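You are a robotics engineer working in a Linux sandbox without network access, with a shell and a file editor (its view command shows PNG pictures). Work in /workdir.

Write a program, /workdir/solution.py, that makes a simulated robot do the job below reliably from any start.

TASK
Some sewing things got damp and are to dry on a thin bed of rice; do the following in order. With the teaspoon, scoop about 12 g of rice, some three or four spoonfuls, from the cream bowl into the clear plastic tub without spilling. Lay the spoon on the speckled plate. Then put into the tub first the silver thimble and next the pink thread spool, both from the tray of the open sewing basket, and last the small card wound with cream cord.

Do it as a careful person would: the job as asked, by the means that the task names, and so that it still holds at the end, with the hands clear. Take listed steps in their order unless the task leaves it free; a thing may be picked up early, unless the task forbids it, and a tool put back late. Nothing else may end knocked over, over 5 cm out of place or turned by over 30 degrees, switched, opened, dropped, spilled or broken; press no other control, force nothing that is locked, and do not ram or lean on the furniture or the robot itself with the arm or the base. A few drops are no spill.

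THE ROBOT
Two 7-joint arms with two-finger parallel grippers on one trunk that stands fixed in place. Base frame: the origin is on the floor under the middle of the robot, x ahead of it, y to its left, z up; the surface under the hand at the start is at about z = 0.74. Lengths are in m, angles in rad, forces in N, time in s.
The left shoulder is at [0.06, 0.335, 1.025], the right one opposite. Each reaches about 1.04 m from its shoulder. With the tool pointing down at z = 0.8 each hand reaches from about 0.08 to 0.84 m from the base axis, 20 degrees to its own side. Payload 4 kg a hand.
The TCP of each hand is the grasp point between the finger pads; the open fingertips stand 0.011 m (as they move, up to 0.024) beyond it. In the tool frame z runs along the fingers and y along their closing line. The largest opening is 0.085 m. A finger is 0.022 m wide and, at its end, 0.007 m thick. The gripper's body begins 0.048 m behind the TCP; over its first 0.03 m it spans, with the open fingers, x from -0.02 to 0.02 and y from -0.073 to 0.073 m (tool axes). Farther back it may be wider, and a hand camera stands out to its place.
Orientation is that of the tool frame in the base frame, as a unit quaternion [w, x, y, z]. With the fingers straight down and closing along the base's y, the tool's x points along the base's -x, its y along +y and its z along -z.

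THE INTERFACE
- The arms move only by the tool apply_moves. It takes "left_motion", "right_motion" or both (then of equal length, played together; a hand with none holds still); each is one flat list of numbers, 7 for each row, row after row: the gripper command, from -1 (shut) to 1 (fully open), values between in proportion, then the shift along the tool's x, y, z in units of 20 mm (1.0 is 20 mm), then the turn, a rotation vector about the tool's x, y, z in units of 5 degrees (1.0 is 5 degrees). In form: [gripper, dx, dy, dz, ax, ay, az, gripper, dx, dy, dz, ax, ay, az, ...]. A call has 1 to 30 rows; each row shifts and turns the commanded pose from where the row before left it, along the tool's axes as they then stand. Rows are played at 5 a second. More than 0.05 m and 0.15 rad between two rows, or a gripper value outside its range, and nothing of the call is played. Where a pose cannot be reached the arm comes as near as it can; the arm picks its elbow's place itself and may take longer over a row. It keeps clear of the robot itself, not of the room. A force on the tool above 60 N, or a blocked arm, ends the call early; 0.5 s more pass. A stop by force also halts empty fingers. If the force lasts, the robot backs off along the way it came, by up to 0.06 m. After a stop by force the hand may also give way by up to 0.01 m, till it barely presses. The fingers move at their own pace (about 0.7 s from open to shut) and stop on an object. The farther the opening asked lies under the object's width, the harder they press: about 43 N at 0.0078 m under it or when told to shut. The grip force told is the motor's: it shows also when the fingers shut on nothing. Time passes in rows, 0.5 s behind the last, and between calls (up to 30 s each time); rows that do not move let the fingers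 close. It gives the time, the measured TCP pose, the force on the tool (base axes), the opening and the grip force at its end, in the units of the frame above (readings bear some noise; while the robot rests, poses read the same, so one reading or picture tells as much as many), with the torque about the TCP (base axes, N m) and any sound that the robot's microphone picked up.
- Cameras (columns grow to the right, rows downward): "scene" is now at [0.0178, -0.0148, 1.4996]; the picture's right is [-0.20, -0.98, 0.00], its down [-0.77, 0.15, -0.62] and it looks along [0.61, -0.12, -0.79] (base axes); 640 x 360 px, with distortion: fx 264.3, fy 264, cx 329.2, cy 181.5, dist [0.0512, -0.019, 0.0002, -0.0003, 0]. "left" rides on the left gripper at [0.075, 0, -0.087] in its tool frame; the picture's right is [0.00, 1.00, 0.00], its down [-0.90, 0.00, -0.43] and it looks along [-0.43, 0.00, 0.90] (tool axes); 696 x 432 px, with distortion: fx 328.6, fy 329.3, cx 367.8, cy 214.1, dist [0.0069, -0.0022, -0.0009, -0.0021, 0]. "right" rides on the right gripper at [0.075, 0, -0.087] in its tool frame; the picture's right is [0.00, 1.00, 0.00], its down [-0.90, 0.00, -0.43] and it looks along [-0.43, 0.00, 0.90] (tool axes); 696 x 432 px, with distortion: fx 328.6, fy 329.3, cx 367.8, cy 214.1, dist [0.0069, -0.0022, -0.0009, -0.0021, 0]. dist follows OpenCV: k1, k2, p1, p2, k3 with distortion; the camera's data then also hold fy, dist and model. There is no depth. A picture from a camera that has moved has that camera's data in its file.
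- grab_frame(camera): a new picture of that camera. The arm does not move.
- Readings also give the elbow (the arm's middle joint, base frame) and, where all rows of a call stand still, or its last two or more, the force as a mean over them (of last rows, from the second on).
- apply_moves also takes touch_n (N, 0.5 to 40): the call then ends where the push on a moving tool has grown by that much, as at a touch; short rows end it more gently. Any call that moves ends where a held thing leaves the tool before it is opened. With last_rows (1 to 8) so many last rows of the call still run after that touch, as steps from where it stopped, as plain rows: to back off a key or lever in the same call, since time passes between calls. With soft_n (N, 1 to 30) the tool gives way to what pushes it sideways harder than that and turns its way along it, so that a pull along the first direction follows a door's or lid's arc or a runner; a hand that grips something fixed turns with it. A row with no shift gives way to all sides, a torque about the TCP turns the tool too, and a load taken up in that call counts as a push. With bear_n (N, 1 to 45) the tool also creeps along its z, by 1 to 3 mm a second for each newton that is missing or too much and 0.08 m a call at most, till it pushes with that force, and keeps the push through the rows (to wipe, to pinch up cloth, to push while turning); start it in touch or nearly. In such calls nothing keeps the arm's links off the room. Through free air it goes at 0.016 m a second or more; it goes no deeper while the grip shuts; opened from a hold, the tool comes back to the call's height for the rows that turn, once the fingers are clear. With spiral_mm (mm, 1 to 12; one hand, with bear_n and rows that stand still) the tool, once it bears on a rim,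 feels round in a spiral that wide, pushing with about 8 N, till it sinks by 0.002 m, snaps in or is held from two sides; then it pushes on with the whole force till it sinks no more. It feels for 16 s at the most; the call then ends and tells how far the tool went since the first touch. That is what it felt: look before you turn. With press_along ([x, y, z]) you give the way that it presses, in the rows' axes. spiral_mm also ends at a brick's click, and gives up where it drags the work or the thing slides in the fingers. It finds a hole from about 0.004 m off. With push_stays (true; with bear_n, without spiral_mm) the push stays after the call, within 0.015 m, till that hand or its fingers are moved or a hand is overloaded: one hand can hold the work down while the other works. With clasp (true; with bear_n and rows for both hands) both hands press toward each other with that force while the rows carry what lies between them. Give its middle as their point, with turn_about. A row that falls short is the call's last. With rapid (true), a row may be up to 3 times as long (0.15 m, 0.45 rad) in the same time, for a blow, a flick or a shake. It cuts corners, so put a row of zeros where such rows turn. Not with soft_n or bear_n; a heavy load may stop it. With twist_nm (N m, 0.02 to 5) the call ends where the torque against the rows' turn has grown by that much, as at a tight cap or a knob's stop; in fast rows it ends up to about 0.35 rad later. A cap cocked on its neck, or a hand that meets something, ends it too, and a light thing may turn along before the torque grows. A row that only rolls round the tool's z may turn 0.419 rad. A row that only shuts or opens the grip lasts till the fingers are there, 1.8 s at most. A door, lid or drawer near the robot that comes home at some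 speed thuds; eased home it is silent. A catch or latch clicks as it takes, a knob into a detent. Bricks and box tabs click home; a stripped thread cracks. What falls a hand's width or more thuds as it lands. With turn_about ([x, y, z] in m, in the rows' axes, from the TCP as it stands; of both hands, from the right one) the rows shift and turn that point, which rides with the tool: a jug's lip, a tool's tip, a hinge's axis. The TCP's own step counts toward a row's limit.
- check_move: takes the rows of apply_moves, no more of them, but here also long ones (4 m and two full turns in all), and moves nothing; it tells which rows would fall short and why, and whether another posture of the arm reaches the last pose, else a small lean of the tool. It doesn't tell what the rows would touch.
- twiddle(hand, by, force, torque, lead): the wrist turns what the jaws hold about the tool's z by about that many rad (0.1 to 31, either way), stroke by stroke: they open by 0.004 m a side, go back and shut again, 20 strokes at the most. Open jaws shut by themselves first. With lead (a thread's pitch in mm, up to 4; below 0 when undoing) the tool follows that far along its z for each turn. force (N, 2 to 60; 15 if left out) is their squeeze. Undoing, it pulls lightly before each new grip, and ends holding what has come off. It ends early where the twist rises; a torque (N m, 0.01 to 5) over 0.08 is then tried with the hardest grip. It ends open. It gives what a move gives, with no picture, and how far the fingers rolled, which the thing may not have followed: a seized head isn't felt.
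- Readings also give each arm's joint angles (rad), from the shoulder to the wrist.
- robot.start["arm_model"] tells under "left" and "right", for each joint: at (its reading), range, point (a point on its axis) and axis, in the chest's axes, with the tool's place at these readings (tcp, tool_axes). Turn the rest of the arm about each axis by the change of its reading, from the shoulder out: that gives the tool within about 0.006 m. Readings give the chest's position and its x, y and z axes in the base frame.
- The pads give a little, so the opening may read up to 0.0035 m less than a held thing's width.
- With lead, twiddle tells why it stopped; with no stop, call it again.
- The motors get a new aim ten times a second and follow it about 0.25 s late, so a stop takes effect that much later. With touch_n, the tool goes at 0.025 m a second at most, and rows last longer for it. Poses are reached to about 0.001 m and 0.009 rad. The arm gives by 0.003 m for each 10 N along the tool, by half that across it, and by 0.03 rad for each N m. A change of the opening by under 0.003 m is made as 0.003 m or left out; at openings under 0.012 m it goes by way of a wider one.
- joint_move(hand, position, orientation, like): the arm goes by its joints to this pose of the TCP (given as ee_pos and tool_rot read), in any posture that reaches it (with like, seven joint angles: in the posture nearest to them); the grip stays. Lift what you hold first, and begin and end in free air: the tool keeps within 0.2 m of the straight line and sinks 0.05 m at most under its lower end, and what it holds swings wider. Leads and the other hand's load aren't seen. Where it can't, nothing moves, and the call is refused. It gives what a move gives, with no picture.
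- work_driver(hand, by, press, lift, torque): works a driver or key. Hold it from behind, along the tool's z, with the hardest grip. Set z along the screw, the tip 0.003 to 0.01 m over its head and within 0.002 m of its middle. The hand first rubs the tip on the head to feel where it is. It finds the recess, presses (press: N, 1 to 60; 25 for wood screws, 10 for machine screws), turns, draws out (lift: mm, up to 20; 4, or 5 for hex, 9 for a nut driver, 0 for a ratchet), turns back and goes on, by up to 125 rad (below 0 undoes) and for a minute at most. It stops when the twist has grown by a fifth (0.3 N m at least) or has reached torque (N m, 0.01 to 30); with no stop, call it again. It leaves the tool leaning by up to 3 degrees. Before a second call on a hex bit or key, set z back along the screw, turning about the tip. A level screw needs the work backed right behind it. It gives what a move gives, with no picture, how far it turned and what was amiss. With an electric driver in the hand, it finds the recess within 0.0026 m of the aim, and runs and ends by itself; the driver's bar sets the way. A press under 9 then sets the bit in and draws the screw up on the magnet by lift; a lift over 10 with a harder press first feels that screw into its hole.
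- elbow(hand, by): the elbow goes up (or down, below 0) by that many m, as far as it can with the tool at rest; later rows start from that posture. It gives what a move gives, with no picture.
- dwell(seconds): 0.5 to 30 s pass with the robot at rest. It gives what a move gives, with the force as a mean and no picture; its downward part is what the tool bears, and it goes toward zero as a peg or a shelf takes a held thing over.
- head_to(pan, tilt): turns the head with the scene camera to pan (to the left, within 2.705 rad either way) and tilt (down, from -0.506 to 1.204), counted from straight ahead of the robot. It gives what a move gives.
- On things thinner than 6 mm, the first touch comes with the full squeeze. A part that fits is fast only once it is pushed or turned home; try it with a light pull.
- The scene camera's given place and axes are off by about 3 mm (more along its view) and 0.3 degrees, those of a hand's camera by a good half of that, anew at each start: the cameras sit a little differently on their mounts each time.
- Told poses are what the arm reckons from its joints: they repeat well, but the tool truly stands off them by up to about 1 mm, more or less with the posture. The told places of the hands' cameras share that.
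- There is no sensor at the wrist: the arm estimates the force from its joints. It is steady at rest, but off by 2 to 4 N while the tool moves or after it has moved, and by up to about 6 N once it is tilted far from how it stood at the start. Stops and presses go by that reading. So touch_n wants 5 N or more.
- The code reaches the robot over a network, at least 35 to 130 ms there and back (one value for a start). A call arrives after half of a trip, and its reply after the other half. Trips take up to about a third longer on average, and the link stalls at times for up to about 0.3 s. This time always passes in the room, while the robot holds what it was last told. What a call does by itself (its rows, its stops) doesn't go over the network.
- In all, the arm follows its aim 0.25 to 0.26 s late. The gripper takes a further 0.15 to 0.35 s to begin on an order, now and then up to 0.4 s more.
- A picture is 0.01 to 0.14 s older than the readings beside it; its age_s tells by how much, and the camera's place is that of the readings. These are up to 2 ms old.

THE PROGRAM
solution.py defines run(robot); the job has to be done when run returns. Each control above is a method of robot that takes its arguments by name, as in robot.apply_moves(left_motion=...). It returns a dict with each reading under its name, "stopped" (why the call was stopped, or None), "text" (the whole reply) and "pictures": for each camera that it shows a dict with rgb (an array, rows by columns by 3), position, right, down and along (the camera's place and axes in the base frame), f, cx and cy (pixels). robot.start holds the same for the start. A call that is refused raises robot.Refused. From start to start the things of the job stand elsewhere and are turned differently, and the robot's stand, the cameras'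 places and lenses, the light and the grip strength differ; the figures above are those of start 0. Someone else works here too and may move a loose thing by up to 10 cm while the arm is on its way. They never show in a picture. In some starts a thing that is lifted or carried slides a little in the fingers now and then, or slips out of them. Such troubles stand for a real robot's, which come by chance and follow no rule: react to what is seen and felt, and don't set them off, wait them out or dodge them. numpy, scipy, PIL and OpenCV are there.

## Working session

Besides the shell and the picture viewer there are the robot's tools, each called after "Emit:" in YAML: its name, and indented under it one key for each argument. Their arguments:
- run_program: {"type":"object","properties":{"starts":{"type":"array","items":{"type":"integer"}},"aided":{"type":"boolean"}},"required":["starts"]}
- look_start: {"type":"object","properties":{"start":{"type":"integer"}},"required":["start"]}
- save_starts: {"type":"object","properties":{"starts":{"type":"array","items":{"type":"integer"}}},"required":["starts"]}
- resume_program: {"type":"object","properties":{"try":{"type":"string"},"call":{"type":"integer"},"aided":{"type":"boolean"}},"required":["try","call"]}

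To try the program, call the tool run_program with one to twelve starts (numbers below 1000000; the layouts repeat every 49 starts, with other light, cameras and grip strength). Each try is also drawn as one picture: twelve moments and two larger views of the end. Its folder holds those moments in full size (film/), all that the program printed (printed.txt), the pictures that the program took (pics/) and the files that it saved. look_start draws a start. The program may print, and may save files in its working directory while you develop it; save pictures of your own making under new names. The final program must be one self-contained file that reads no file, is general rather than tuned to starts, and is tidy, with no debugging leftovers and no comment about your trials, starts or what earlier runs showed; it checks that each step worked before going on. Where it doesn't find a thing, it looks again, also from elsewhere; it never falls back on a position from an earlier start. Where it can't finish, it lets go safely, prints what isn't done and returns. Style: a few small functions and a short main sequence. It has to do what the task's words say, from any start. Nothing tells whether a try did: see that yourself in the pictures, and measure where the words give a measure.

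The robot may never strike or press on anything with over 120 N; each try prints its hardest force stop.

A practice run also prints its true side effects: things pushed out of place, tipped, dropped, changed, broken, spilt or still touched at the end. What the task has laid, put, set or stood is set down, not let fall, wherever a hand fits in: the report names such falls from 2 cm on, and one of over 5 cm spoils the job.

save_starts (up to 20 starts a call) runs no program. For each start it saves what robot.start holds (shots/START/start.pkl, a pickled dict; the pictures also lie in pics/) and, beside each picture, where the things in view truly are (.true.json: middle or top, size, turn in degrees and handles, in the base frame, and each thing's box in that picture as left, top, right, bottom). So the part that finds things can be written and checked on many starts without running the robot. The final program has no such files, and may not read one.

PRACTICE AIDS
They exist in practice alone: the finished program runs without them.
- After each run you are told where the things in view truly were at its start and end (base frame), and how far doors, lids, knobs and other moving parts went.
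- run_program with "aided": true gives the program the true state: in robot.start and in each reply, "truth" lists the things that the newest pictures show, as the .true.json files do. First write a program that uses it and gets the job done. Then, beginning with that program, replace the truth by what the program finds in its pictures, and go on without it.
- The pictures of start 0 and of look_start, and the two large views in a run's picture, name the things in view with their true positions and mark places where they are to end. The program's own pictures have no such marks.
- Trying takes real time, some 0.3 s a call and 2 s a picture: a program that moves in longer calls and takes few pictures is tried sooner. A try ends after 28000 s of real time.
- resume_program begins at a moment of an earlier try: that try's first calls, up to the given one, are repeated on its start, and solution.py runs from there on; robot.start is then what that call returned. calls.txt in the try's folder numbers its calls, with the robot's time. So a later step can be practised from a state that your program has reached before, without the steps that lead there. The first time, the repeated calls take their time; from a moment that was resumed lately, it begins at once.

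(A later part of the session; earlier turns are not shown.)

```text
truly, at the end (base frame, m): teaspoon middle [0.287, -0.047, 0.747], turned 109.0 degrees; cereal bowl middle [0.54, -0.2, 0.774], turned 90.0 degrees; notions tub middle [0.72, -0.18, 0.765], turned 90.0 degrees; plate middle [0.376, -0.399, 0.753], turned -90.0 degrees; thimble middle [0.675, 0.375, 0.82], turned 90.0 degrees; thread spool middle [0.735, 0.35, 0.825], turned 90.0 degrees; card of piping cord middle [0.394, -0.022, 0.755], turned -34.0 degrees; sewing basket lid middle [0.64, 0.46, 0.914], turned to 108.0 degrees (shut 0.0, open 108.0); notions tray middle [0.64, 0.319, 0.821], turned 90.0 degrees; thread spool middle [0.555, 0.362, 0.825], turned 90.0 degrees; thread spool middle [0.6, 0.275, 0.825], turned 90.0 degrees; sewing basket middle [0.64, 0.319, 0.784], turned 90.0 degrees; elastic roll middle [0.715, 0.272, 0.824], turned 90.0 degrees; basket handle middle [0.64, 0.409, 0.772], turned to 116.0 degrees (shut -116.0, open 116.0); starch can cap middle [0.448, 0.342, 0.864], turned 100.0 degrees; drinking glass middle [0.355, -0.178, 0.814], turned 90.0 degrees
truly, parts that move: sewing basket lid turns from 0 (shut) to 108 (open) degrees: 108 at the start, 108 to 108 on the way, 108 at the end; steam iron heat dial turns from 0 (shut) to 270 (open) degrees: 0 at the start, 0 to 0 on the way, 0 at the end; basket handle turns from -116 (shut) to 116 (open) degrees: 116 at the start, 116 to 116 on the way, 116 at the end
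ruth', 'pictures'] None 'every row is in reach'
CHECK (0.25, 0.05, -60) ['stopped', 'text', 'every row is in reach', 'truth', 'pictures'] None 'every row is in reach'
CHECK (0.25, 0.05, 0) ['stopped', 'text', 'every row is in reach', 'truth', 'pictures'] None 'every row is in reach'
CHECK (0.25, 0.05, 60) ['stopped', 'text', 'every row is in reach', 'truth', 'pictures'] None 'every row is in reach'
CHECK (0.25, 0.05, 120) ['stopped', 'text', 'every row is in reach', 'truth', 'pictures'] None 'every row is in reach'
CHECK (0.25, 0.05, 180) ['stopped', 'text', 'every row is in reach', 'truth', 'pictures'] None 'every row is in reach'
CHECK (0.25, 0.05, 210) ['stopped', 'text', 'every row is in reach', 'truth', 'pictures'] None 'every row is in reach'
CHECK (0.25, 0.05, 240) ['stopped', 'text', 'every row is in reach', 'truth', 'pictures'] None 'every row is in reach'
CHECK (0.45, 0.05, -110) ['stopped', 'text', 'every row is in reach', 'truth', 'pictures'] None 'every row is in reach'
CHECK (0.45, 0.05, -60) ['stopped', 'text', 'every row is in reach', 'truth', 'pictures'] None 'every row is in reach'
CHECK (0.45, 0.05, 0) ['stopped', 'text', 'every row is in reach', 'truth', 'pictures'] None 'every row is in reach'
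CHECK (0.45, 0.05, 60) ['stopped', 'text', 'every row is in reach', 'truth', 'pictures'] None 'every row is in reach'
CHECK (0.45, 0.05, 120) ['stopped', 'text', 'every row is in reach', 'truth', 'pictures'] None 'every row is in reach'
CHECK (0.45, 0.05, 180) ['stopped', 'text', 'every row is in reach', 'truth', 'pictures'] None 'every row is in reach'
CHECK (0.45, 0.05, 210) ['stopped', 'text', 'every row is in reach', 'truth', 'pictures'] None 'every row is in reach'
CHECK (0.45, 0.05, 240) ['stopped', 'text', 'every row is in reach', 'truth', 'pictures'] None 'every row is in reach'
   33.9 right [ 0.2864 -0.1148  0.9389] gap 0.0851 0.1 q [-0.063, 0.084, -0.539, 2.25, -0.414, 0.709, 1.4] elb [0.092, -0.3381, 1.4441] 
   36.1 right [ 0.3581 -0.083   0.9861] gap 0.0851 0.0 q [0.023, 0.089, -0.574, 2.059, -0.162, 0.7, 0.569] elb [0.0941, -0.336, 1.444] 
   38.4 left [0.5878 0.3346 0.9215] gap 0.0851 0.0 q [-0.065, 0.417, -0.07, 1.854, 0.065, 0.48, -0.049] elb [0.2291, 0.3462, 1.4098] 
   40.0 left [0.6581 0.3349 0.9208] gap 0.0851 0.1 q [-0.056, 0.557, -0.068, 1.604, 0.063, 0.599, -0.035] elb [0.2809, 0.348, 1.3819] 
   41.6 left [0.6204 0.353  0.9215] gap 0.0851 0.1 q [0.14, 0.492, 0.159, 1.717, 0.098, 0.581, -0.44] elb [0.259, 0.307, 1.3952]

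start 7: the program ran to its end; ended at 45 s after 53 calls; force stops 0; side effects: none; picture: runs/010_start7/film.png
truly, at the start (base frame, m): teaspoon middle [0.337, 0.01, 0.747], turned 60.0 degrees; cereal bowl middle [0.59, -0.15, 0.774], turned 90.0 degrees; notions tub middle [0.77, -0.13, 0.765], turned 90.0 degrees; plate middle [0.373, -0.375, 0.753], turned 19.0 degrees; thimble middle [0.725, 0.425, 0.82], turned 90.0 degrees; thread spool middle [0.785, 0.4, 0.825], turned 90.0 degrees; card of piping cord middle [0.5, 0.085, 0.755], turned -144.0 degrees; starch can cap middle [0.498, 0.392, 0.864], turned 100.0 degrees; steam iron middle [0.66, 0.219, 0.863], turned -81.0 degrees; drinking glass middle [0.405, -0.128, 0.814], turned 90.0 degrees; thread spool middle [0.65, 0.325, 0.825], turned 90.0 degrees; starch can middle [0.498, 0.392, 0.803], turned 100.0 degrees; thread spool middle [0.605, 0.412, 0.825], turned 90.0 degrees; steam iron cord middle [0.428, 0.322, 0.749]; notions tray middle [0.69, 0.369, 0.821], turned 90.0 degrees; elastic roll middle [0.765, 0.322, 0.824], turned 90.0 degrees
truly, at the end (base frame, m): teaspoon middle [0.337, 0.01, 0.747], turned 60.0 degrees; cereal bowl middle [0.59, -0.15, 0.774], turned 90.0 degrees; notions tub middle [0.77, -0.13, 0.765], turned 90.0 degrees; plate middle [0.373, -0.375, 0.753], turned 19.0 degrees; thimble middle [0.725, 0.425, 0.82], turned 90.0 degrees; thread spool middle [0.785, 0.4, 0.825], turned 90.0 degrees; card of piping cord middle [0.5, 0.085, 0.755], turned -144.0 degrees; sewing basket lid middle [0.69, 0.511, 0.914], turned to 108.0 degrees (shut 0.0, open 108.0); notions tray middle [0.69, 0.369, 0.821], turned 90.0 degrees; thread spool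 middle [0.605, 0.412, 0.825], turned 90.0 degrees; thread spool middle [0.65, 0.325, 0.825], turned 90.0 degrees; sewing basket middle [0.69, 0.369, 0.784], turned 90.0 degrees; elastic roll middle [0.765, 0.322, 0.824], turned 90.0 degrees; basket handle middle [0.69, 0.459, 0.772], turned to 116.0 degrees (shut -116.0, open 116.0); starch can cap middle [0.498, 0.392, 0.864], turned 100.0 degrees; steam iron heat dial middle [0.663, 0.219, 0.828], turned to 0.0 degrees (shut 0.0, open 270.0)
truly, parts that move: sewing basket lid turns from 0 (shut) to 108 (open) degrees: 108 at the start, 108 to 108 on the way, 108 at the end; steam iron heat dial turns from 0 (shut) to 270 (open) degrees: 0 at the start, 0 to 0 on the way, 0 at the end; basket handle turns from -116 (shut) to 116 (open) degrees: 116 at the start, 116 to 116 on the way, 116 at the end
h', 'pictures'] None 'every row is in reach'
CHECK (0.25, 0.05, -60) ['stopped', 'text', 'every row is in reach', 'truth', 'pictures'] None 'every row is in reach'
CHECK (0.25, 0.05, 0) ['stopped', 'text', 'every row is in reach', 'truth', 'pictures'] None 'every row is in reach'
CHECK (0.25, 0.05, 60) ['stopped', 'text', 'every row is in reach', 'truth', 'pictures'] None 'every row is in reach'
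CHECK (0.25, 0.05, 120) ['stopped', 'text', 'every row is in reach', 'truth', 'pictures'] None 'every row is in reach'
CHECK (0.25, 0.05, 180) ['stopped', 'text', 'every row is in reach', 'truth', 'pictures'] None 'every row is in reach'
CHECK (0.25, 0.05, 210) ['stopped', 'text', 'every row is in reach', 'truth', 'pictures'] None 'every row is in reach'
CHECK (0.25, 0.05, 240) ['stopped', 'text', 'every row is in reach', 'truth', 'pictures'] None 'every row is in reach'
CHECK (0.45, 0.05, -110) ['stopped', 'text', 'every row is in reach', 'truth', 'pictures'] None 'every row is in reach'
CHECK (0.45, 0.05, -60) ['stopped', 'text', 'every row is in reach', 'truth', 'pictures'] None 'every row is in reach'
CHECK (0.45, 0.05, 0) ['stopped', 'text', 'every row is in reach', 'truth', 'pictures'] None 'every row is in reach'
CHECK (0.45, 0.05, 60) ['stopped', 'text', 'every row is in reach', 'truth', 'pictures'] None 'every row is in reach'
CHECK (0.45, 0.05, 120) ['stopped', 'text', 'every row is in reach', 'truth', 'pictures'] None 'every row is in reach'
CHECK (0.45, 0.05, 180) ['stopped', 'text', 'every row is in reach', 'truth', 'pictures'] None 'every row is in reach'
CHECK (0.45, 0.05, 210) ['stopped', 'text', 'every row is in reach', 'truth', 'pictures'] None 'every row is in reach'
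CHECK (0.45, 0.05, 240) ['stopped', 'text', 'every row is in reach', 'truth', 'pictures'] None 'every row is in reach'
   36.9 right [ 0.3362 -0.0574  0.9378] gap 0.0851 0.1 q [-0.031, 0.286, -0.698, 2.059, -0.162, 0.665, 1.059] elb [0.1752, -0.34, 1.43] 
   39.2 right [0.4653 0.0241 0.987 ] gap 0.0851 0.1 q [0.326, 0.421, -0.45, 1.634, 0.099, 0.791, 0.279] elb [0.222, -0.2809, 1.4101] 
   41.4 left [0.638  0.3846 0.9214] gap 0.0851 0.1 q [-0.428, 0.571, -0.471, 1.662, 0.398, 0.6, -0.222] elb [0.2621, 0.4291, 1.3811] 
   43.1 left [0.7082 0.3848 0.9197] gap 0.0851 0.1 q [-0.356, 0.714, -0.45, 1.389, 0.401, 0.735, -0.185] elb [0.3141, 0.4309, 1.345] 
   44.9 left [0.6707 0.4025 0.9223] gap 0.0851 0.0 q [-0.223, 0.609, -0.248, 1.525, 0.405, 0.686, -0.583] elb [0.2918, 0.3881, 1.3708]

start 8: the program ran to its end; ended at 43 s after 53 calls; force stops 0; side effects: none; picture: runs/010_start8/film.png
truly, at the start (base frame, m): teaspoon middle [0.415, 0.053, 0.747], turned 11.0 degrees; cereal bowl middle [0.64, -0.15, 0.774], turned 90.0 degrees; notions tub middle [0.82, -0.13, 0.765], turned 90.0 degrees; plate middle [0.441, -0.44, 0.753], turned 28.0 degrees; thimble middle [0.775, 0.425, 0.82], turned 90.0 degrees; thread spool middle [0.835, 0.4, 0.825], turned 90.0 degrees; card of piping cord middle [0.563, -0.02, 0.755], turned -9.0 degrees; drinking glass middle [0.455, -0.128, 0.814], turned 90.0 degrees; starch can cap middle [0.548, 0.392, 0.864], turned 100.0 degrees; steam iron middle [0.71, 0.219, 0.863], turned -81.0 degrees; starch can middle [0.548, 0.392, 0.803], turned 100.0 degrees; steam iron cord middle [0.478, 0.322, 0.749]; thread spool middle [0.7, 0.325, 0.825], turned 90.0 degrees; thread spool middle [0.655, 0.412,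 0.825], turned 90.0 degrees; notions tray middle [0.74, 0.369, 0.821], turned 90.0 degrees; steam iron plug middle [0.38, 0.557, 0.875], turned 0.0 degrees
truly, at the end (base frame, m): teaspoon middle [0.415, 0.053, 0.747], turned 11.0 degrees; cereal bowl middle [0.64, -0.15, 0.774], turned 90.0 degrees; notions tub middle [0.82, -0.13, 0.765], turned 90.0 degrees; plate middle [0.441, -0.44, 0.753], turned 28.0 degrees; thimble middle [0.775, 0.425, 0.82], turned 90.0 degrees; thread spool middle [0.835, 0.4, 0.825], turned 90.0 degrees; card of piping cord middle [0.563, -0.02, 0.755], turned -9.0 degrees; sewing basket lid middle [0.74, 0.511, 0.914], turned to 108.0 degrees (shut 0.0, open 108.0); notions tray middle [0.74, 0.369, 0.821], turned 90.0 degrees; thread spool middle [0.655, 0.412, 0.825], turned 90.0 degrees; thread spool middle [0.7, 0.325, 0.825], turned 90.0 degrees; sewing basket middle [0.74, 0.369, 0.784], turned 90.0 degrees; elastic roll middle [0.815, 0.322, 0.824], turned 90.0 degrees; basket handle middle [0.74, 0.459, 0.772], turned to 116.0 degrees (shut -116.0, open 116.0); starch can cap middle [0.548, 0.392, 0.864], turned 100.0 degrees; drinking glass middle [0.455, -0.128, 0.814], turned 90.0 degrees
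truly, parts that move: sewing basket lid turns from 0 (shut) to 108 (open) degrees: 108 at the start, 108 to 108 on the way, 108 at the end; steam iron heat dial turns from 0 (shut) to 270 (open) degrees: 0 at the start, 0 to 0 on the way, 0 at the end; basket handle turns from -116 (shut) to 116 (open) degrees: 116 at the start, 116 to 116 on the way, 116 at the end
uth', 'pictures'] None 'every row is in reach'
CHECK (0.25, 0.05, -60) ['stopped', 'text', 'every row is in reach', 'truth', 'pictures'] None 'every row is in reach'
CHECK (0.25, 0.05, 0) ['stopped', 'text', 'every row is in reach', 'truth', 'pictures'] None 'every row is in reach'
CHECK (0.25, 0.05, 60) ['stopped', 'text', 'every row is in reach', 'truth', 'pictures'] None 'every row is in reach'
CHECK (0.25, 0.05, 120) ['stopped', 'text', 'every row is in reach', 'truth', 'pictures'] None 'every row is in reach'
CHECK (0.25, 0.05, 180) ['stopped', 'text', 'every row is in reach', 'truth', 'pictures'] None 'every row is in reach'
CHECK (0.25, 0.05, 210) ['stopped', 'text', 'every row is in reach', 'truth', 'pictures'] None 'every row is in reach'
CHECK (0.25, 0.05, 240) ['stopped', 'text', 'every row is in reach', 'truth', 'pictures'] None 'every row is in reach'
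CHECK (0.45, 0.05, -110) ['stopped', 'text', 'every row is in reach', 'truth', 'pictures'] None 'every row is in reach'
CHECK (0.45, 0.05, -60) ['stopped', 'text', 'every row is in reach', 'truth', 'pictures'] None 'every row is in reach'
CHECK (0.45, 0.05, 0) ['stopped', 'text', 'every row is in reach', 'truth', 'pictures'] None 'every row is in reach'
CHECK (0.45, 0.05, 60) ['stopped', 'text', 'every row is in reach', 'truth', 'pictures'] None 'every row is in reach'
CHECK (0.45, 0.05, 120) ['stopped', 'text', 'every row is in reach', 'truth', 'pictures'] None 'every row is in reach'
CHECK (0.45, 0.05, 180) ['stopped', 'text', 'every row is in reach', 'truth', 'pictures'] None 'every row is in reach'
CHECK (0.45, 0.05, 210) ['stopped', 'text', 'every row is in reach', 'truth', 'pictures'] None 'every row is in reach'
CHECK (0.45, 0.05, 240) ['stopped', 'text', 'every row is in reach', 'truth', 'pictures'] None 'every row is in reach'
   35.4 right [ 0.4143 -0.0139  0.9387] gap 0.0852 0.1 q [0.061, 0.473, -0.668, 1.805, 0.014, 0.737, 0.922] elb [0.248, -0.3249, 1.401] 
   37.7 right [ 0.5288 -0.0817  0.9868] gap 0.0852 0.0 q [0.023, 0.44, -0.485, 1.616, 0.003, 0.84, 0.599] elb [0.2371, -0.3321, 1.4069] 
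   39.8 left [0.6875 0.3848 0.9212] gap 0.0852 0.0 q [-0.243, 0.632, -0.216, 1.482, 0.145, 0.658, -0.003] elb [0.299, 0.3949, 1.365] 
   41.5 left [0.7585 0.3844 0.9205] gap 0.0852 0.1 q [-0.195, 0.785, -0.199, 1.18, 0.147, 0.806, 0.003] elb [0.3498, 0.3931, 1.323] 
   43.1 left [0.7207 0.4034 0.9229] gap 0.0852 0.0 q [-0.059, 0.696, 0.002, 1.33, 0.164, 0.749, -0.389] elb [0.329, 0.3511, 1.348]

start 9: the program ran to its end; ended at 41 s after 53 calls; force stops 0; side effects: none; picture: runs/010_start9/film.png
truly, at the start (base frame, m): teaspoon middle [0.289, -0.041, 0.747], turned -77.0 degrees; cereal bowl middle [0.59, -0.2, 0.774], turned 90.0 degrees; notions tub middle [0.77, -0.18, 0.765], turned 90.0 degrees; plate middle [0.359, -0.496, 0.753], turned 175.0 degrees; thread spool middle [0.785, 0.35, 0.825], turned 90.0 degrees; card of piping cord middle [0.495, 0.018, 0.755], turned 79.0 degrees; drinking glass middle [0.405, -0.178, 0.814], turned 90.0 degrees; starch can cap middle [0.498, 0.342, 0.864], turned 100.0 degrees; steam iron middle [0.66, 0.169, 0.863], turned -81.0 degrees; starch can middle [0.498, 0.342, 0.803], turned 100.0 degrees; steam iron cord middle [0.428, 0.272, 0.749]; thread spool middle [0.65, 0.275, 0.825], turned 90.0 degrees; thread spool middle [0.605, 0.362, 0.825], turned 90.0 degrees; notions tray middle [0.69, 0.319, 0.821], turned 90.0 degrees; steam iron plug middle [0.33, 0.507, 0.875], turned 0.0 degrees; sewing basket lid middle [0.69, 0.461, 0.914], turned to 108.0 degrees (shut 0.0, open 108.0)
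truly, at the end (base frame, m): teaspoon middle [0.289, -0.041, 0.747], turned -77.0 degrees; cereal bowl middle [0.59, -0.2, 0.774], turned 90.0 degrees; notions tub middle [0.77, -0.18, 0.765], turned 90.0 degrees; plate middle [0.359, -0.496, 0.753], turned 175.0 degrees; thimble middle [0.725, 0.375, 0.82], turned 90.0 degrees; thread spool middle [0.785, 0.35, 0.825], turned 90.0 degrees; card of piping cord middle [0.495, 0.018, 0.755], turned 79.0 degrees; sewing basket lid middle [0.69, 0.461, 0.914], turned to 108.0 degrees (shut 0.0, open 108.0); notions tray middle [0.69, 0.319, 0.821], turned 90.0 degrees; thread spool middle [0.605, 0.362, 0.825], turned 90.0 degrees; thread spool middle [0.65, 0.275, 0.825], turned 90.0 degrees; sewing basket middle [0.69, 0.319, 0.784], turned 90.0 degrees; elastic roll middle [0.765, 0.272, 0.824], turned 90.0 degrees; basket handle middle [0.69, 0.409, 0.772], turned to 116.0 degrees (shut -116.0, open 116.0); starch can cap middle [0.498, 0.342, 0.864], turned 100.0 degrees; steam iron heat dial middle [0.663, 0.169, 0.828], turned to 0.0 degrees (shut 0.0, open 270.0)
truly, parts that move: sewing basket lid turns from 0 (shut) to 108 (open) degrees: 108 at the start, 108 to 108 on the way, 108 at the end; steam iron heat dial turns from 0 (shut) to 270 (open) degrees: 0 at the start, 0 to 0 on the way, 0 at the end; basket handle turns from -116 (shut) to 116 (open) degrees: 116 at the start, 116 to 116 on the way, 116 at the end
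'truth', 'pictures'] None 'every row is in reach'
CHECK (0.25, 0.05, -60) ['stopped', 'text', 'every row is in reach', 'truth', 'pictures'] None 'every row is in reach'
CHECK (0.25, 0.05, 0) ['stopped', 'text', 'every row is in reach', 'truth', 'pictures'] None 'every row is in reach'
CHECK (0.25, 0.05, 60) ['stopped', 'text', 'every row is in reach', 'truth', 'pictures'] None 'every row is in reach'
CHECK (0.25, 0.05, 120) ['stopped', 'text', 'every row is in reach', 'truth', 'pictures'] None 'every row is in reach'
CHECK (0.25, 0.05, 180) ['stopped', 'text', 'every row is in reach', 'truth', 'pictures'] None 'every row is in reach'
CHECK (0.25, 0.05, 210) ['stopped', 'text', 'every row is in reach', 'truth', 'pictures'] None 'every row is in reach'
CHECK (0.25, 0.05, 240) ['stopped', 'text', 'every row is in reach', 'truth', 'pictures'] None 'every row is in reach'
CHECK (0.45, 0.05, -110) ['stopped', 'text', 'every row is in reach', 'truth', 'pictures'] None 'every row is in reach'
CHECK (0.45, 0.05, -60) ['stopped', 'text', 'every row is in reach', 'truth', 'pictures'] None 'every row is in reach'
CHECK (0.45, 0.05, 0) ['stopped', 'text', 'every row is in reach', 'truth', 'pictures'] None 'every row is in reach'
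CHECK (0.45, 0.05, 60) ['stopped', 'text', 'every row is in reach', 'truth', 'pictures'] None 'every row is in reach'
CHECK (0.45, 0.05, 120) ['stopped', 'text', 'every row is in reach', 'truth', 'pictures'] None 'every row is in reach'
CHECK (0.45, 0.05, 180) ['stopped', 'text', 'every row is in reach', 'truth', 'pictures'] None 'every row is in reach'
CHECK (0.45, 0.05, 210) ['stopped', 'text', 'every row is in reach', 'truth', 'pictures'] None 'every row is in reach'
CHECK (0.45, 0.05, 240) ['stopped', 'text', 'every row is in reach', 'truth', 'pictures'] None 'every row is in reach'
   33.8 right [ 0.2886 -0.1083  0.9384] gap 0.0852 0.0 q [-0.468, 0.175, -1.035, 2.229, -0.241, 0.661, 1.203] elb [0.1159, -0.368, 1.44] 
   36.3 right [ 0.46   -0.043   0.9872] gap 0.0852 0.0 q [0.002, 0.374, -0.688, 1.759, 0.136, 0.766, 0.344] elb [0.21, -0.3361, 1.4181] 
   38.3 left [0.6382 0.3352 0.9224] gap 0.0852 0.1 q [-0.169, 0.527, -0.23, 1.676, 0.216, 0.572, -0.168] elb [0.2661, 0.371, 1.3891] 
   39.8 left [0.7075 0.3344 0.92  ] gap 0.0852 0.0 q [-0.138, 0.67, -0.22, 1.41, 0.215, 0.7, -0.145] elb [0.3171, 0.3709, 1.3551] 
   41.4 left [0.6703 0.353  0.9215] gap 0.0852 0.1 q [0.024, 0.59, -0.009, 1.539, 0.232, 0.661, -0.539] elb [0.294, 0.33, 1.375]

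start 10: the program ran to its end; ended at 45 s after 53 calls; force stops 0; side effects: none; picture: runs/010_start10/film.png
truly, at the start (base frame, m): teaspoon middle [0.475, -0.023, 0.747], turned -98.0 degrees; cereal bowl middle [0.64, -0.2, 0.774], turned 90.0 degrees; notions tub middle [0.82, -0.18, 0.765], turned 90.0 degrees; plate middle [0.451, -0.432, 0.753], turned 170.0 degrees; thimble middle [0.775, 0.375, 0.82], turned 90.0 degrees; thread spool middle [0.835, 0.35, 0.825], turned 90.0 degrees; card of piping cord middle [0.548, 0.042, 0.755], turned -168.0 degrees; drinking glass middle [0.455, -0.178, 0.814], turned 90.0 degrees; starch can cap middle [0.548, 0.342, 0.864], turned 100.0 degrees; steam iron middle [0.71, 0.169, 0.863], turned -81.0 degrees; steam iron cord middle [0.478, 0.272, 0.749]; starch can middle [0.548, 0.342, 0.803], turned 100.0 degrees; thread spool middle [0.7, 0.275, 0.825], turned 90.0 degrees; thread spool middle [0.655, 0.362, 0.825], turned 90.0 degrees; steam iron plug middle [0.38, 0.507, 0.875], turned 0.0 degrees
truly, at the end (base frame, m): teaspoon middle [0.475, -0.023, 0.747], turned -98.0 degrees; cereal bowl middle [0.64, -0.2, 0.774], turned 90.0 degrees; notions tub middle [0.82, -0.18, 0.765], turned 90.0 degrees; plate middle [0.451, -0.432, 0.753], turned 170.0 degrees; thimble middle [0.775, 0.375, 0.82], turned 90.0 degrees; thread spool middle [0.835, 0.35, 0.825], turned 90.0 degrees; card of piping cord middle [0.548, 0.042, 0.755], turned -168.0 degrees; sewing basket lid middle [0.74, 0.461, 0.914], turned to 108.0 degrees (shut 0.0, open 108.0); notions tray middle [0.74, 0.319, 0.821], turned 90.0 degrees; thread spool middle [0.655, 0.362, 0.825], turned 90.0 degrees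; thread spool middle [0.7, 0.275, 0.825], turned 90.0 degrees; sewing basket middle [0.74, 0.319, 0.784], turned 90.0 degrees; elastic roll middle [0.815, 0.272, 0.824], turned 90.0 degrees; basket handle middle [0.74, 0.409, 0.772], turned to 116.0 degrees (shut -116.0, open 116.0); starch can cap middle [0.548, 0.342, 0.864], turned 100.0 degrees; steam iron heat dial middle [0.713, 0.169, 0.828], turned to 0.0 degrees (shut 0.0, open 270.0)
truly, parts that move: sewing basket lid turns from 0 (shut) to 108 (open) degrees: 108 at the start, 108 to 108 on the way, 108 at the end; steam iron heat dial turns from 0 (shut) to 270 (open) degrees: 0 at the start, 0 to 0 on the way, 0 at the end; basket handle turns from -116 (shut) to 116 (open) degrees: 116 at the start, 116 to 116 on the way, 116 at the end
th', 'pictures'] None 'every row is in reach'
CHECK (0.25, 0.05, -60) ['stopped', 'text', 'every row is in reach', 'truth', 'pictures'] None 'every row is in reach'
CHECK (0.25, 0.05, 0) ['stopped', 'text', 'every row is in reach', 'truth', 'pictures'] None 'every row is in reach'
CHECK (0.25, 0.05, 60) ['stopped', 'text', 'every row is in reach', 'truth', 'pictures'] None 'every row is in reach'
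CHECK (0.25, 0.05, 120) ['stopped', 'text', 'every row is in reach', 'truth', 'pictures'] None 'every row is in reach'
CHECK (0.25, 0.05, 180) ['stopped', 'text', 'every row is in reach', 'truth', 'pictures'] None 'every row is in reach'
CHECK (0.25, 0.05, 210) ['stopped', 'text', 'every row is in reach', 'truth', 'pictures'] None 'every row is in reach'
CHECK (0.25, 0.05, 240) ['stopped', 'text', 'every row is in reach', 'truth', 'pictures'] None 'every row is in reach'
CHECK (0.45, 0.05, -110) ['stopped', 'text', 'every row is in reach', 'truth', 'pictures'] None 'every row is in reach'
CHECK (0.45, 0.05, -60) ['stopped', 'text', 'every row is in reach', 'truth', 'pictures'] None 'every row is in reach'
CHECK (0.45, 0.05, 0) ['stopped', 'text', 'every row is in reach', 'truth', 'pictures'] None 'every row is in reach'
CHECK (0.45, 0.05, 60) ['stopped', 'text', 'every row is in reach', 'truth', 'pictures'] None 'every row is in reach'
CHECK (0.45, 0.05, 120) ['stopped', 'text', 'every row is in reach', 'truth', 'pictures'] None 'every row is in reach'
CHECK (0.45, 0.05, 180) ['stopped', 'text', 'every row is in reach', 'truth', 'pictures'] None 'every row is in reach'
CHECK (0.45, 0.05, 210) ['stopped', 'text', 'every row is in reach', 'truth', 'pictures'] None 'every row is in reach'
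CHECK (0.45, 0.05, 240) ['stopped', 'text', 'every row is in reach', 'truth', 'pictures'] None 'every row is in reach'
   37.2 right [ 0.4746 -0.0895  0.9378] gap 0.0851 0.1 q [-0.18, 0.553, -0.74, 1.712, 0.063, 0.852, 1.084] elb [0.2731, -0.3763, 1.3849] 
   39.6 right [ 0.5132 -0.0198  0.9863] gap 0.0851 0.1 q [0.148, 0.471, -0.524, 1.58, 0.106, 0.826, 0.396] elb [0.2471, -0.3081, 1.4011] 
   41.6 left [0.6886 0.3344 0.9217] gap 0.0851 0.1 q [-0.08, 0.618, -0.11, 1.492, 0.101, 0.649, -0.066] elb [0.3022, 0.355, 1.3679] 
   43.2 left [0.7577 0.3346 0.9207] gap 0.0851 0.0 q [-0.063, 0.77, -0.103, 1.197, 0.096, 0.794, -0.052] elb [0.3509, 0.3541, 1.3269] 
   45.0 left [0.7203 0.3522 0.922 ] gap 0.0851 0.1 q [0.079, 0.696, 0.091, 1.332, 0.11, 0.761, -0.435] elb [0.33, 0.314, 1.3472]

start 11: the program ran to its end; ended at 44 s after 53 calls; force stops 0; side effects: none; picture: runs/010_start11/film.png
truly, at the start (base frame, m): teaspoon middle [0.33, -0.006, 0.747], turned 61.0 degrees; cereal bowl middle [0.59, -0.2, 0.774], turned 90.0 degrees; notions tub middle [0.77, -0.18, 0.765], turned 90.0 degrees; plate middle [0.357, -0.445, 0.753], turned 106.0 degrees; thimble middle [0.725, 0.375, 0.82], turned 90.0 degrees; card of piping cord middle [0.516, -0.046, 0.755], turned -142.0 degrees; drinking glass middle [0.405, -0.178, 0.814], turned 90.0 degrees; steam iron middle [0.66, 0.169, 0.863], turned -81.0 degrees; starch can cap middle [0.498, 0.342, 0.864], turned 100.0 degrees; steam iron cord middle [0.428, 0.272, 0.749]; thread spool middle [0.65, 0.275, 0.825], turned 90.0 degrees; starch can middle [0.498, 0.342, 0.803], turned 100.0 degrees; thread spool middle [0.605, 0.362, 0.825], turned 90.0 degrees; notions tray middle [0.69,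 0.319, 0.821], turned 90.0 degrees; sewing pin middle [0.739, 0.102, 0.763], turned -86.0 degrees; sewing basket middle [0.69, 0.319, 0.784], turned 90.0 degrees
truly, at the end (base frame, m): teaspoon middle [0.33, -0.006, 0.747], turned 61.0 degrees; cereal bowl middle [0.59, -0.2, 0.774], turned 90.0 degrees; notions tub middle [0.77, -0.18, 0.765], turned 90.0 degrees; plate middle [0.357, -0.445, 0.753], turned 106.0 degrees; thimble middle [0.725, 0.375, 0.82], turned 90.0 degrees; thread spool middle [0.785, 0.35, 0.825], turned 90.0 degrees; card of piping cord middle [0.516, -0.046, 0.755], turned -142.0 degrees; sewing basket lid middle [0.69, 0.461, 0.914], turned to 108.0 degrees (shut 0.0, open 108.0); notions tray middle [0.69, 0.319, 0.821], turned 90.0 degrees; thread spool middle [0.605, 0.362, 0.825], turned 90.0 degrees; thread spool middle [0.65, 0.275, 0.825], turned 90.0 degrees; sewing basket middle [0.69, 0.319, 0.784], turned 90.0 degrees; elastic roll middle [0.765, 0.272, 0.824], turned 90.0 degrees; basket handle middle [0.69, 0.409, 0.772], turned to 116.0 degrees (shut -116.0, open 116.0); starch can cap middle [0.498, 0.342, 0.864], turned 100.0 degrees; steam iron heat dial middle [0.663, 0.169, 0.828], turned to 0.0 degrees (shut 0.0, open 270.0)
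truly, parts that move: sewing basket lid turns from 0 (shut) to 108 (open) degrees: 108 at the start, 108 to 108 on the way, 108 at the end; basket handle turns from -116 (shut) to 116 (open) degrees: 116 at the start, 116 to 116 on the way, 116 at the end; steam iron heat dial turns from 0 (shut) to 270 (open) degrees: 0 at the start, 0 to 0 on the way, 0 at the end
ctures'] None 'every row is in reach'
CHECK (0.25, 0.05, -60) ['stopped', 'text', 'every row is in reach', 'truth', 'pictures'] None 'every row is in reach'
CHECK (0.25, 0.05, 0) ['stopped', 'text', 'every row is in reach', 'truth', 'pictures'] None 'every row is in reach'
CHECK (0.25, 0.05, 60) ['stopped', 'text', 'every row is in reach', 'truth', 'pictures'] None 'every row is in reach'
CHECK (0.25, 0.05, 120) ['stopped', 'text', 'every row is in reach', 'truth', 'pictures'] None 'every row is in reach'
CHECK (0.25, 0.05, 180) ['stopped', 'text', 'every row is in reach', 'truth', 'pictures'] None 'every row is in reach'
CHECK (0.25, 0.05, 210) ['stopped', 'text', 'every row is in reach', 'truth', 'pictures'] None 'every row is in reach'
CHECK (0.25, 0.05, 240) ['stopped', 'text', 'every row is in reach', 'truth', 'pictures'] None 'every row is in reach'
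CHECK (0.45, 0.05, -110) ['stopped', 'text', 'every row is in reach', 'truth', 'pictures'] None 'every row is in reach'
CHECK (0.45, 0.05, -60) ['stopped', 'text', 'every row is in reach', 'truth', 'pictures'] None 'every row is in reach'
CHECK (0.45, 0.05, 0) ['stopped', 'text', 'every row is in reach', 'truth', 'pictures'] None 'every row is in reach'
CHECK (0.45, 0.05, 60) ['stopped', 'text', 'every row is in reach', 'truth', 'pictures'] None 'every row is in reach'
CHECK (0.45, 0.05, 120) ['stopped', 'text', 'every row is in reach', 'truth', 'pictures'] None 'every row is in reach'
CHECK (0.45, 0.05, 180) ['stopped', 'text', 'every row is in reach', 'truth', 'pictures'] None 'every row is in reach'
CHECK (0.45, 0.05, 210) ['stopped', 'text', 'every row is in reach', 'truth', 'pictures'] None 'every row is in reach'
CHECK (0.45, 0.05, 240) ['stopped', 'text', 'every row is in reach', 'truth', 'pictures'] None 'every row is in reach'
   36.0 right [ 0.33   -0.0734  0.9377] gap 0.0852 0.1 q [-0.213, 0.291, -0.876, 2.1, -0.096, 0.651, 1.028] elb [0.1718, -0.3622, 1.4289] 
   38.3 right [ 0.4813 -0.1079  0.9864] gap 0.0852 0.1 q [-0.148, 0.349, -0.648, 1.782, 0.019, 0.785, 0.592] elb [0.197, -0.3571, 1.4221] 
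   40.4 left [0.6381 0.334  0.9227] gap 0.0852 0.0 q [-0.147, 0.524, -0.201, 1.676, 0.192, 0.571, -0.152] elb [0.2659, 0.3659, 1.3901] 
   42.0 left [0.708  0.3352 0.9203] gap 0.0852 0.1 q [-0.124, 0.668, -0.194, 1.408, 0.187, 0.698, -0.127] elb [0.3171, 0.3679, 1.3562] 
   43.7 left [0.6698 0.353  0.9217] gap 0.0852 0.0 q [0.049, 0.588, 0.024, 1.541, 0.213, 0.66, -0.527] elb [0.2932, 0.3239, 1.375]

start 12: the program ran to its end; ended at 46 s after 53 calls; force stops 0; side effects: none; picture: runs/010_start12/film.png
truly, at the start (base frame, m): teaspoon middle [0.456, -0.004, 0.747], turned -143.0 degrees; cereal bowl middle [0.64, -0.2, 0.774], turned 90.0 degrees; notions tub middle [0.82, -0.18, 0.765], turned 90.0 degrees; plate middle [0.403, -0.437, 0.753], turned 94.0 degrees; thimble middle [0.775, 0.375, 0.82], turned 90.0 degrees; thread spool middle [0.835, 0.35, 0.825], turned 90.0 degrees; card of piping cord middle [0.6, 0.028, 0.755], turned 110.0 degrees; drinking glass middle [0.455, -0.178, 0.814], turned 90.0 degrees; steam iron middle [0.71, 0.169, 0.863], turned -81.0 degrees; starch can cap middle [0.548, 0.342, 0.864], turned 100.0 degrees; thread spool middle [0.7, 0.275, 0.825], turned 90.0 degrees; starch can middle [0.548, 0.342, 0.803], turned 100.0 degrees; steam iron cord middle [0.478, 0.272, 0.749]; thread spool middle [0.655, 0.362, 0.825], turned 90.0 degrees; notions tray middle [0.74, 0.319, 0.821], turned 90.0 degrees; sewing basket middle [0.74, 0.319, 0.784], turned 90.0 degrees
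truly, at the end (base frame, m): teaspoon middle [0.456, -0.004, 0.747], turned -143.0 degrees; cereal bowl middle [0.64, -0.2, 0.774], turned 90.0 degrees; notions tub middle [0.82, -0.18, 0.765], turned 90.0 degrees; plate middle [0.403, -0.437, 0.753], turned 94.0 degrees; thimble middle [0.775, 0.375, 0.82], turned 90.0 degrees; thread spool middle [0.835, 0.35, 0.825], turned 90.0 degrees; card of piping cord middle [0.6, 0.028, 0.755], turned 110.0 degrees; sewing basket lid middle [0.74, 0.461, 0.914], turned to 108.0 degrees (shut 0.0, open 108.0); notions tray middle [0.74, 0.319, 0.821], turned 90.0 degrees; thread spool middle [0.655, 0.362, 0.825], turned 90.0 degrees; thread spool middle [0.7, 0.275, 0.825], turned 90.0 degrees; sewing basket middle [0.74, 0.319, 0.784], turned 90.0 degrees; elastic roll middle [0.815, 0.272, 0.824], turned 90.0 degrees; basket handle middle [0.74, 0.409, 0.772], turned to 116.0 degrees (shut -116.0, open 116.0); starch can cap middle [0.548, 0.342, 0.864], turned 100.0 degrees; steam iron heat dial middle [0.713, 0.169, 0.828], turned to 0.0 degrees (shut 0.0, open 270.0)
truly, parts that move: sewing basket lid turns from 0 (shut) to 108 (open) degrees: 108 at the start, 108 to 108 on the way, 108 at the end; steam iron heat dial turns from 0 (shut) to 270 (open) degrees: 0 at the start, 0 to 0 on the way, 0 at the end; basket handle turns from -116 (shut) to 116 (open) degrees: 116 at the start, 116 to 116 on the way, 116 at the end
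, 'pictures'] None 'every row is in reach'
CHECK (0.25, 0.05, -60) ['stopped', 'text', 'every row is in reach', 'truth', 'pictures'] None 'every row is in reach'
CHECK (0.25, 0.05, 0) ['stopped', 'text', 'every row is in reach', 'truth', 'pictures'] None 'every row is in reach'
CHECK (0.25, 0.05, 60) ['stopped', 'text', 'every row is in reach', 'truth', 'pictures'] None 'every row is in reach'
CHECK (0.25, 0.05, 120) ['stopped', 'text', 'every row is in reach', 'truth', 'pictures'] None 'every row is in reach'
CHECK (0.25, 0.05, 180) ['stopped', 'text', 'every row is in reach', 'truth', 'pictures'] None 'every row is in reach'
CHECK (0.25, 0.05, 210) ['stopped', 'text', 'every row is in reach', 'truth', 'pictures'] None 'every row is in reach'
CHECK (0.25, 0.05, 240) ['stopped', 'text', 'every row is in reach', 'truth', 'pictures'] None 'every row is in reach'
CHECK (0.45, 0.05, -110) ['stopped', 'text', 'every row is in reach', 'truth', 'pictures'] None 'every row is in reach'
CHECK (0.45, 0.05, -60) ['stopped', 'text', 'every row is in reach', 'truth', 'pictures'] None 'every row is in reach'
CHECK (0.45, 0.05, 0) ['stopped', 'text', 'every row is in reach', 'truth', 'pictures'] None 'every row is in reach'
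CHECK (0.45, 0.05, 60) ['stopped', 'text', 'every row is in reach', 'truth', 'pictures'] None 'every row is in reach'
CHECK (0.45, 0.05, 120) ['stopped', 'text', 'every row is in reach', 'truth', 'pictures'] None 'every row is in reach'
CHECK (0.45, 0.05, 180) ['stopped', 'text', 'every row is in reach', 'truth', 'pictures'] None 'every row is in reach'
CHECK (0.45, 0.05, 210) ['stopped', 'text', 'every row is in reach', 'truth', 'pictures'] None 'every row is in reach'
CHECK (0.45, 0.05, 240) ['stopped', 'text', 'every row is in reach', 'truth', 'pictures'] None 'every row is in reach'
   37.8 right [ 0.4564 -0.0721  0.9383] gap 0.0851 0.1 q [-0.075, 0.496, -0.635, 1.758, -0.031, 0.813, 1.115] elb [0.256, -0.3511, 1.3971] 
   40.2 right [ 0.5642 -0.0332  0.9856] gap 0.0851 0.0 q [0.175, 0.541, -0.41, 1.438, 0.04, 0.895, 0.522] elb [0.272, -0.2981, 1.387] 
   42.2 left [0.6877 0.3341 0.9217] gap 0.0851 0.0 q [-0.119, 0.62, -0.176, 1.496, 0.168, 0.649, -0.115] elb [0.301, 0.3641, 1.3681] 
   44.0 left [0.7584 0.3354 0.9207] gap 0.0851 0.1 q [-0.091, 0.778, -0.162, 1.185, 0.161, 0.808, -0.098] elb [0.353, 0.3619, 1.325] 
   45.8 left [0.7205 0.3527 0.9218] gap 0.0851 0.0 q [0.042, 0.695, 0.024, 1.333, 0.175, 0.761, -0.478] elb [0.3289, 0.3244, 1.3479]

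start 13: the program ran to its end; ended at 43 s after 53 calls; force stops 0; side effects: none; picture: runs/010_start13/film.png
truly, at the start (base frame, m): teaspoon middle [0.303, -0.075, 0.747], turned 62.0 degrees; cereal bowl middle [0.59, -0.15, 0.774], turned 90.0 degrees; notions tub middle [0.77, -0.13, 0.765], turned 90.0 degrees; plate middle [0.382, -0.485, 0.753], turned 12.0 degrees; thread spool middle [0.785, 0.4, 0.825], turned 90.0 degrees; card of piping cord middle [0.483, 0.052, 0.755], turned -97.0 degrees; steam iron middle [0.66, 0.219, 0.863], turned -81.0 degrees; starch can cap middle [0.498, 0.392, 0.864], turned 100.0 degrees; drinking glass middle [0.405, -0.128, 0.814], turned 90.0 degrees; thread spool middle [0.65, 0.325, 0.825], turned 90.0 degrees; starch can middle [0.498, 0.392, 0.803], turned 100.0 degrees; thread spool middle [0.605, 0.412, 0.825], turned 90.0 degrees; steam iron cord middle [0.428, 0.322, 0.749]; notions tray middle [0.69, 0.369, 0.821], turned 90.0 degrees; sewing basket middle [0.69, 0.369, 0.784], turned 90.0 degrees; elastic roll middle [0.765, 0.322, 0.824], turned 90.0 degrees
truly, at the end (base frame, m): teaspoon middle [0.303, -0.075, 0.747], turned 62.0 degrees; cereal bowl middle [0.59, -0.15, 0.774], turned 90.0 degrees; notions tub middle [0.77, -0.13, 0.765], turned 90.0 degrees; plate middle [0.382, -0.485, 0.753], turned 12.0 degrees; thimble middle [0.725, 0.425, 0.82], turned 90.0 degrees; thread spool middle [0.785, 0.4, 0.825], turned 90.0 degrees; card of piping cord middle [0.483, 0.052, 0.755], turned -97.0 degrees; sewing basket lid middle [0.69, 0.511, 0.914], turned to 108.0 degrees (shut 0.0, open 108.0); notions tray middle [0.69, 0.369, 0.821], turned 90.0 degrees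; thread spool middle [0.605, 0.412, 0.825], turned 90.0 degrees; thread spool middle [0.65, 0.325, 0.825], turned 90.0 degrees; sewing basket middle [0.69, 0.369, 0.784], turned 90.0 degrees; elastic roll middle [0.765, 0.322, 0.824], turned 90.0 degrees; basket handle middle [0.69, 0.459, 0.772], turned to 116.0 degrees (shut -116.0, open 116.0); starch can cap middle [0.498, 0.392, 0.864], turned 100.0 degrees; steam iron heat dial middle [0.663, 0.219, 0.828], turned to 0.0 degrees (shut 0.0, open 270.0)
truly, parts that move: sewing basket lid turns from 0 (shut) to 108 (open) degrees: 108 at the start, 108 to 108 on the way, 108 at the end; basket handle turns from -116 (shut) to 116 (open) degrees: 116 at the start, 116 to 116 on the way, 116 at the end; steam iron heat dial turns from 0 (shut) to 270 (open) degrees: 0 at the start, 0 to 0 on the way, 0 at the end
ictures'] None 'every row is in reach'
CHECK (0.25, 0.05, -60) ['stopped', 'text', 'every row is in reach', 'truth', 'pictures'] None 'every row is in reach'
CHECK (0.25, 0.05, 0) ['stopped', 'text', 'every row is in reach', 'truth', 'pictures'] None 'every row is in reach'
CHECK (0.25, 0.05, 60) ['stopped', 'text', 'every row is in reach', 'truth', 'pictures'] None 'every row is in reach'
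CHECK (0.25, 0.05, 120) ['stopped', 'text', 'every row is in reach', 'truth', 'pictures'] None 'every row is in reach'
CHECK (0.25, 0.05, 180) ['stopped', 'text', 'every row is in reach', 'truth', 'pictures'] None 'every row is in reach'
CHECK (0.25, 0.05, 210) ['stopped', 'text', 'every row is in reach', 'truth', 'pictures'] None 'every row is in reach'
CHECK (0.25, 0.05, 240) ['stopped', 'text', 'every row is in reach', 'truth', 'pictures'] None 'every row is in reach'
CHECK (0.45, 0.05, -110) ['stopped', 'text', 'every row is in reach', 'truth', 'pictures'] None 'every row is in reach'
CHECK (0.45, 0.05, -60) ['stopped', 'text', 'every row is in reach', 'truth', 'pictures'] None 'every row is in reach'
CHECK (0.45, 0.05, 0) ['stopped', 'text', 'every row is in reach', 'truth', 'pictures'] None 'every row is in reach'
CHECK (0.45, 0.05, 60) ['stopped', 'text', 'every row is in reach', 'truth', 'pictures'] None 'every row is in reach'
CHECK (0.45, 0.05, 120) ['stopped', 'text', 'every row is in reach', 'truth', 'pictures'] None 'every row is in reach'
CHECK (0.45, 0.05, 180) ['stopped', 'text', 'every row is in reach', 'truth', 'pictures'] None 'every row is in reach'
CHECK (0.45, 0.05, 210) ['stopped', 'text', 'every row is in reach', 'truth', 'pictures'] None 'every row is in reach'
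CHECK (0.45, 0.05, 240) ['stopped', 'text', 'every row is in reach', 'truth', 'pictures'] None 'every row is in reach'
   35.4 right [ 0.3027 -0.1422  0.9399] gap 0.0851 0.0 q [-0.326, 0.108, -0.696, 2.234, -0.38, 0.744, 1.485] elb [0.0969, -0.3503, 1.4442] 
   37.9 right [ 0.4495 -0.0094  0.986 ] gap 0.0851 0.1 q [0.279, 0.347, -0.422, 1.738, 0.012, 0.759, 0.382] elb [0.197, -0.297, 1.4209] 
   40.0 left [0.6387 0.3853 0.9212] gap 0.0851 0.1 q [-0.293, 0.538, -0.257, 1.669, 0.175, 0.565, -0.031] elb [0.2629, 0.3969, 1.3872] 
   41.4 left [0.7086 0.385  0.9202] gap 0.0851 0.0 q [-0.239, 0.681, -0.234, 1.395, 0.182, 0.705, -0.033] elb [0.3151, 0.3979, 1.3531] 
   43.1 left [0.6704 0.4024 0.9222] gap 0.0851 0.0 q [-0.086, 0.59, -0.028, 1.536, 0.199, 0.648, -0.415] elb [0.293, 0.355, 1.374]

start 14: the program ran to its end; ended at 42 s after 53 calls; force stops 0; side effects: none; picture: runs/010_start14/film.png
truly, at the start (base frame, m): teaspoon middle [0.372, -0.033, 0.747], turned -151.0 degrees; cereal bowl middle [0.59, -0.2, 0.774], turned 90.0 degrees; notions tub middle [0.77, -0.18, 0.765], turned 90.0 degrees; plate middle [0.38, -0.428, 0.753], turned -3.0 degrees; thread spool middle [0.785, 0.35, 0.825], turned 90.0 degrees; card of piping cord middle [0.505, -0.004, 0.755], turned -7.0 degrees; starch can cap middle [0.498, 0.342, 0.864], turned 100.0 degrees; drinking glass middle [0.405, -0.178, 0.814], turned 90.0 degrees; steam iron middle [0.66, 0.169, 0.863], turned -81.0 degrees; starch can middle [0.498, 0.342, 0.803], turned 100.0 degrees; steam iron cord middle [0.428, 0.272, 0.749]; thread spool middle [0.65, 0.275, 0.825], turned 90.0 degrees; thread spool middle [0.605, 0.362, 0.825], turned 90.0 degrees; notions tray middle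 [0.69, 0.319, 0.821], turned 90.0 degrees; steam iron plug middle [0.33, 0.507, 0.875], turned 0.0 degrees; sewing basket middle [0.69, 0.319, 0.784], turned 90.0 degrees
truly, at the end (base frame, m): teaspoon middle [0.372, -0.033, 0.747], turned -151.0 degrees; cereal bowl middle [0.59, -0.2, 0.774], turned 90.0 degrees; notions tub middle [0.77, -0.18, 0.765], turned 90.0 degrees; plate middle [0.38, -0.428, 0.753], turned -3.0 degrees; thimble middle [0.725, 0.375, 0.82], turned 90.0 degrees; thread spool middle [0.785, 0.35, 0.825], turned 90.0 degrees; card of piping cord middle [0.505, -0.004, 0.755], turned -7.0 degrees; sewing basket lid middle [0.69, 0.461, 0.914], turned to 108.0 degrees (shut 0.0, open 108.0); notions tray middle [0.69, 0.319, 0.821], turned 90.0 degrees; thread spool middle [0.605, 0.362, 0.825], turned 90.0 degrees; thread spool middle [0.65, 0.275, 0.825], turned 90.0 degrees; sewing basket middle [0.69, 0.319, 0.784], turned 90.0 degrees; elastic roll middle [0.765, 0.272, 0.824], turned 90.0 degrees; basket handle middle [0.69, 0.409, 0.772], turned to 116.0 degrees (shut -116.0, open 116.0); starch can cap middle [0.498, 0.342, 0.864], turned 100.0 degrees; steam iron heat dial middle [0.663, 0.169, 0.828], turned to 0.0 degrees (shut 0.0, open 270.0)
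truly, parts that move: sewing basket lid turns from 0 (shut) to 108 (open) degrees: 108 at the start, 108 to 108 on the way, 108 at the end; basket handle turns from -116 (shut) to 116 (open) degrees: 116 at the start, 116 to 116 on the way, 116 at the end; steam iron heat dial turns from 0 (shut) to 270 (open) degrees: 0 at the start, 0 to 0 on the way, 0 at the end
 'pictures'] None 'every row is in reach'
CHECK (0.25, 0.05, -60) ['stopped', 'text', 'every row is in reach', 'truth', 'pictures'] None 'every row is in reach'
CHECK (0.25, 0.05, 0) ['stopped', 'text', 'every row is in reach', 'truth', 'pictures'] None 'every row is in reach'
CHECK (0.25, 0.05, 60) ['stopped', 'text', 'every row is in reach', 'truth', 'pictures'] None 'every row is in reach'
CHECK (0.25, 0.05, 120) ['stopped', 'text', 'every row is in reach', 'truth', 'pictures'] None 'every row is in reach'
CHECK (0.25, 0.05, 180) ['stopped', 'text', 'every row is in reach', 'truth', 'pictures'] None 'every row is in reach'
CHECK (0.25, 0.05, 210) ['stopped', 'text', 'every row is in reach', 'truth', 'pictures'] None 'every row is in reach'
CHECK (0.25, 0.05, 240) ['stopped', 'text', 'every row is in reach', 'truth', 'pictures'] None 'every row is in reach'
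CHECK (0.45, 0.05, -110) ['stopped', 'text', 'every row is in reach', 'truth', 'pictures'] None 'every row is in reach'
CHECK (0.45, 0.05, -60) ['stopped', 'text', 'every row is in reach', 'truth', 'pictures'] None 'every row is in reach'
CHECK (0.45, 0.05, 0) ['stopped', 'text', 'every row is in reach', 'truth', 'pictures'] None 'every row is in reach'
CHECK (0.45, 0.05, 60) ['stopped', 'text', 'every row is in reach', 'truth', 'pictures'] None 'every row is in reach'
CHECK (0.45, 0.05, 120) ['stopped', 'text', 'every row is in reach', 'truth', 'pictures'] None 'every row is in reach'
CHECK (0.45, 0.05, 180) ['stopped', 'text', 'every row is in reach', 'truth', 'pictures'] None 'every row is in reach'
CHECK (0.45, 0.05, 210) ['stopped', 'text', 'every row is in reach', 'truth', 'pictures'] None 'every row is in reach'
CHECK (0.45, 0.05, 240) ['stopped', 'text', 'every row is in reach', 'truth', 'pictures'] None 'every row is in reach'
   34.5 right [ 0.3719 -0.1004  0.9382] gap 0.0853 0.1 q [-0.079, 0.283, -0.553, 2.035, -0.257, 0.726, 1.304] elb [0.173, -0.3449, 1.4301] 
   36.8 right [ 0.4708 -0.0643  0.9859] gap 0.0853 0.0 q [0.152, 0.323, -0.393, 1.77, -0.077, 0.771, 0.585] elb [0.1899, -0.3159, 1.4249] 
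   38.8 left [0.6385 0.3355 0.9216] gap 0.0853 0.0 q [-0.099, 0.517, -0.124, 1.682, 0.112, 0.557, -0.079] elb [0.2658, 0.3558, 1.391] 
   40.2 left [0.7078 0.3346 0.9207] gap 0.0853 0.0 q [-0.079, 0.661, -0.115, 1.41, 0.11, 0.693, -0.068] elb [0.317, 0.3561, 1.357] 
   42.0 left [0.6709 0.3525 0.9217] gap 0.0853 0.1 q [0.099, 0.592, 0.105, 1.532, 0.138, 0.667, -0.468] elb [0.295, 0.312, 1.3741]

start 32: the program ran to its end; ended at 42 s after 53 calls; force stops 0; side effects: none; picture: runs/010_start32/film.png
truly, at the start (base frame, m): teaspoon middle [0.478, -0.164, 0.747], turned 93.0 degrees; cereal bowl middle [0.59, -0.15, 0.774], turned 90.0 degrees; notions tub middle [0.77, -0.13, 0.765], turned 90.0 degrees; plate middle [0.389, -0.428, 0.753], turned -38.0 degrees; thread spool middle [0.785, 0.4, 0.825], turned 90.0 degrees; card of piping cord middle [0.513, 0.114, 0.755], turned -136.0 degrees; drinking glass middle [0.405, -0.128, 0.814], turned 90.0 degrees; starch can cap middle [0.498, 0.392, 0.864], turned 100.0 degrees; steam iron middle [0.66, 0.219, 0.863], turned -81.0 degrees; steam iron cord middle [0.428, 0.322, 0.749]; starch can middle [0.498, 0.392, 0.803], turned 100.0 degrees; thread spool middle [0.65, 0.325, 0.825], turned 90.0 degrees; thread spool middle [0.605, 0.412, 0.825], turned 90.0 degrees; notions tray middle [0.69, 0.369, 0.821], turned 90.0 degrees; steam iron plug middle [0.33, 0.557, 0.875], turned 0.0 degrees; sewing basket middle [0.69, 0.369, 0.784], turned 90.0 degrees
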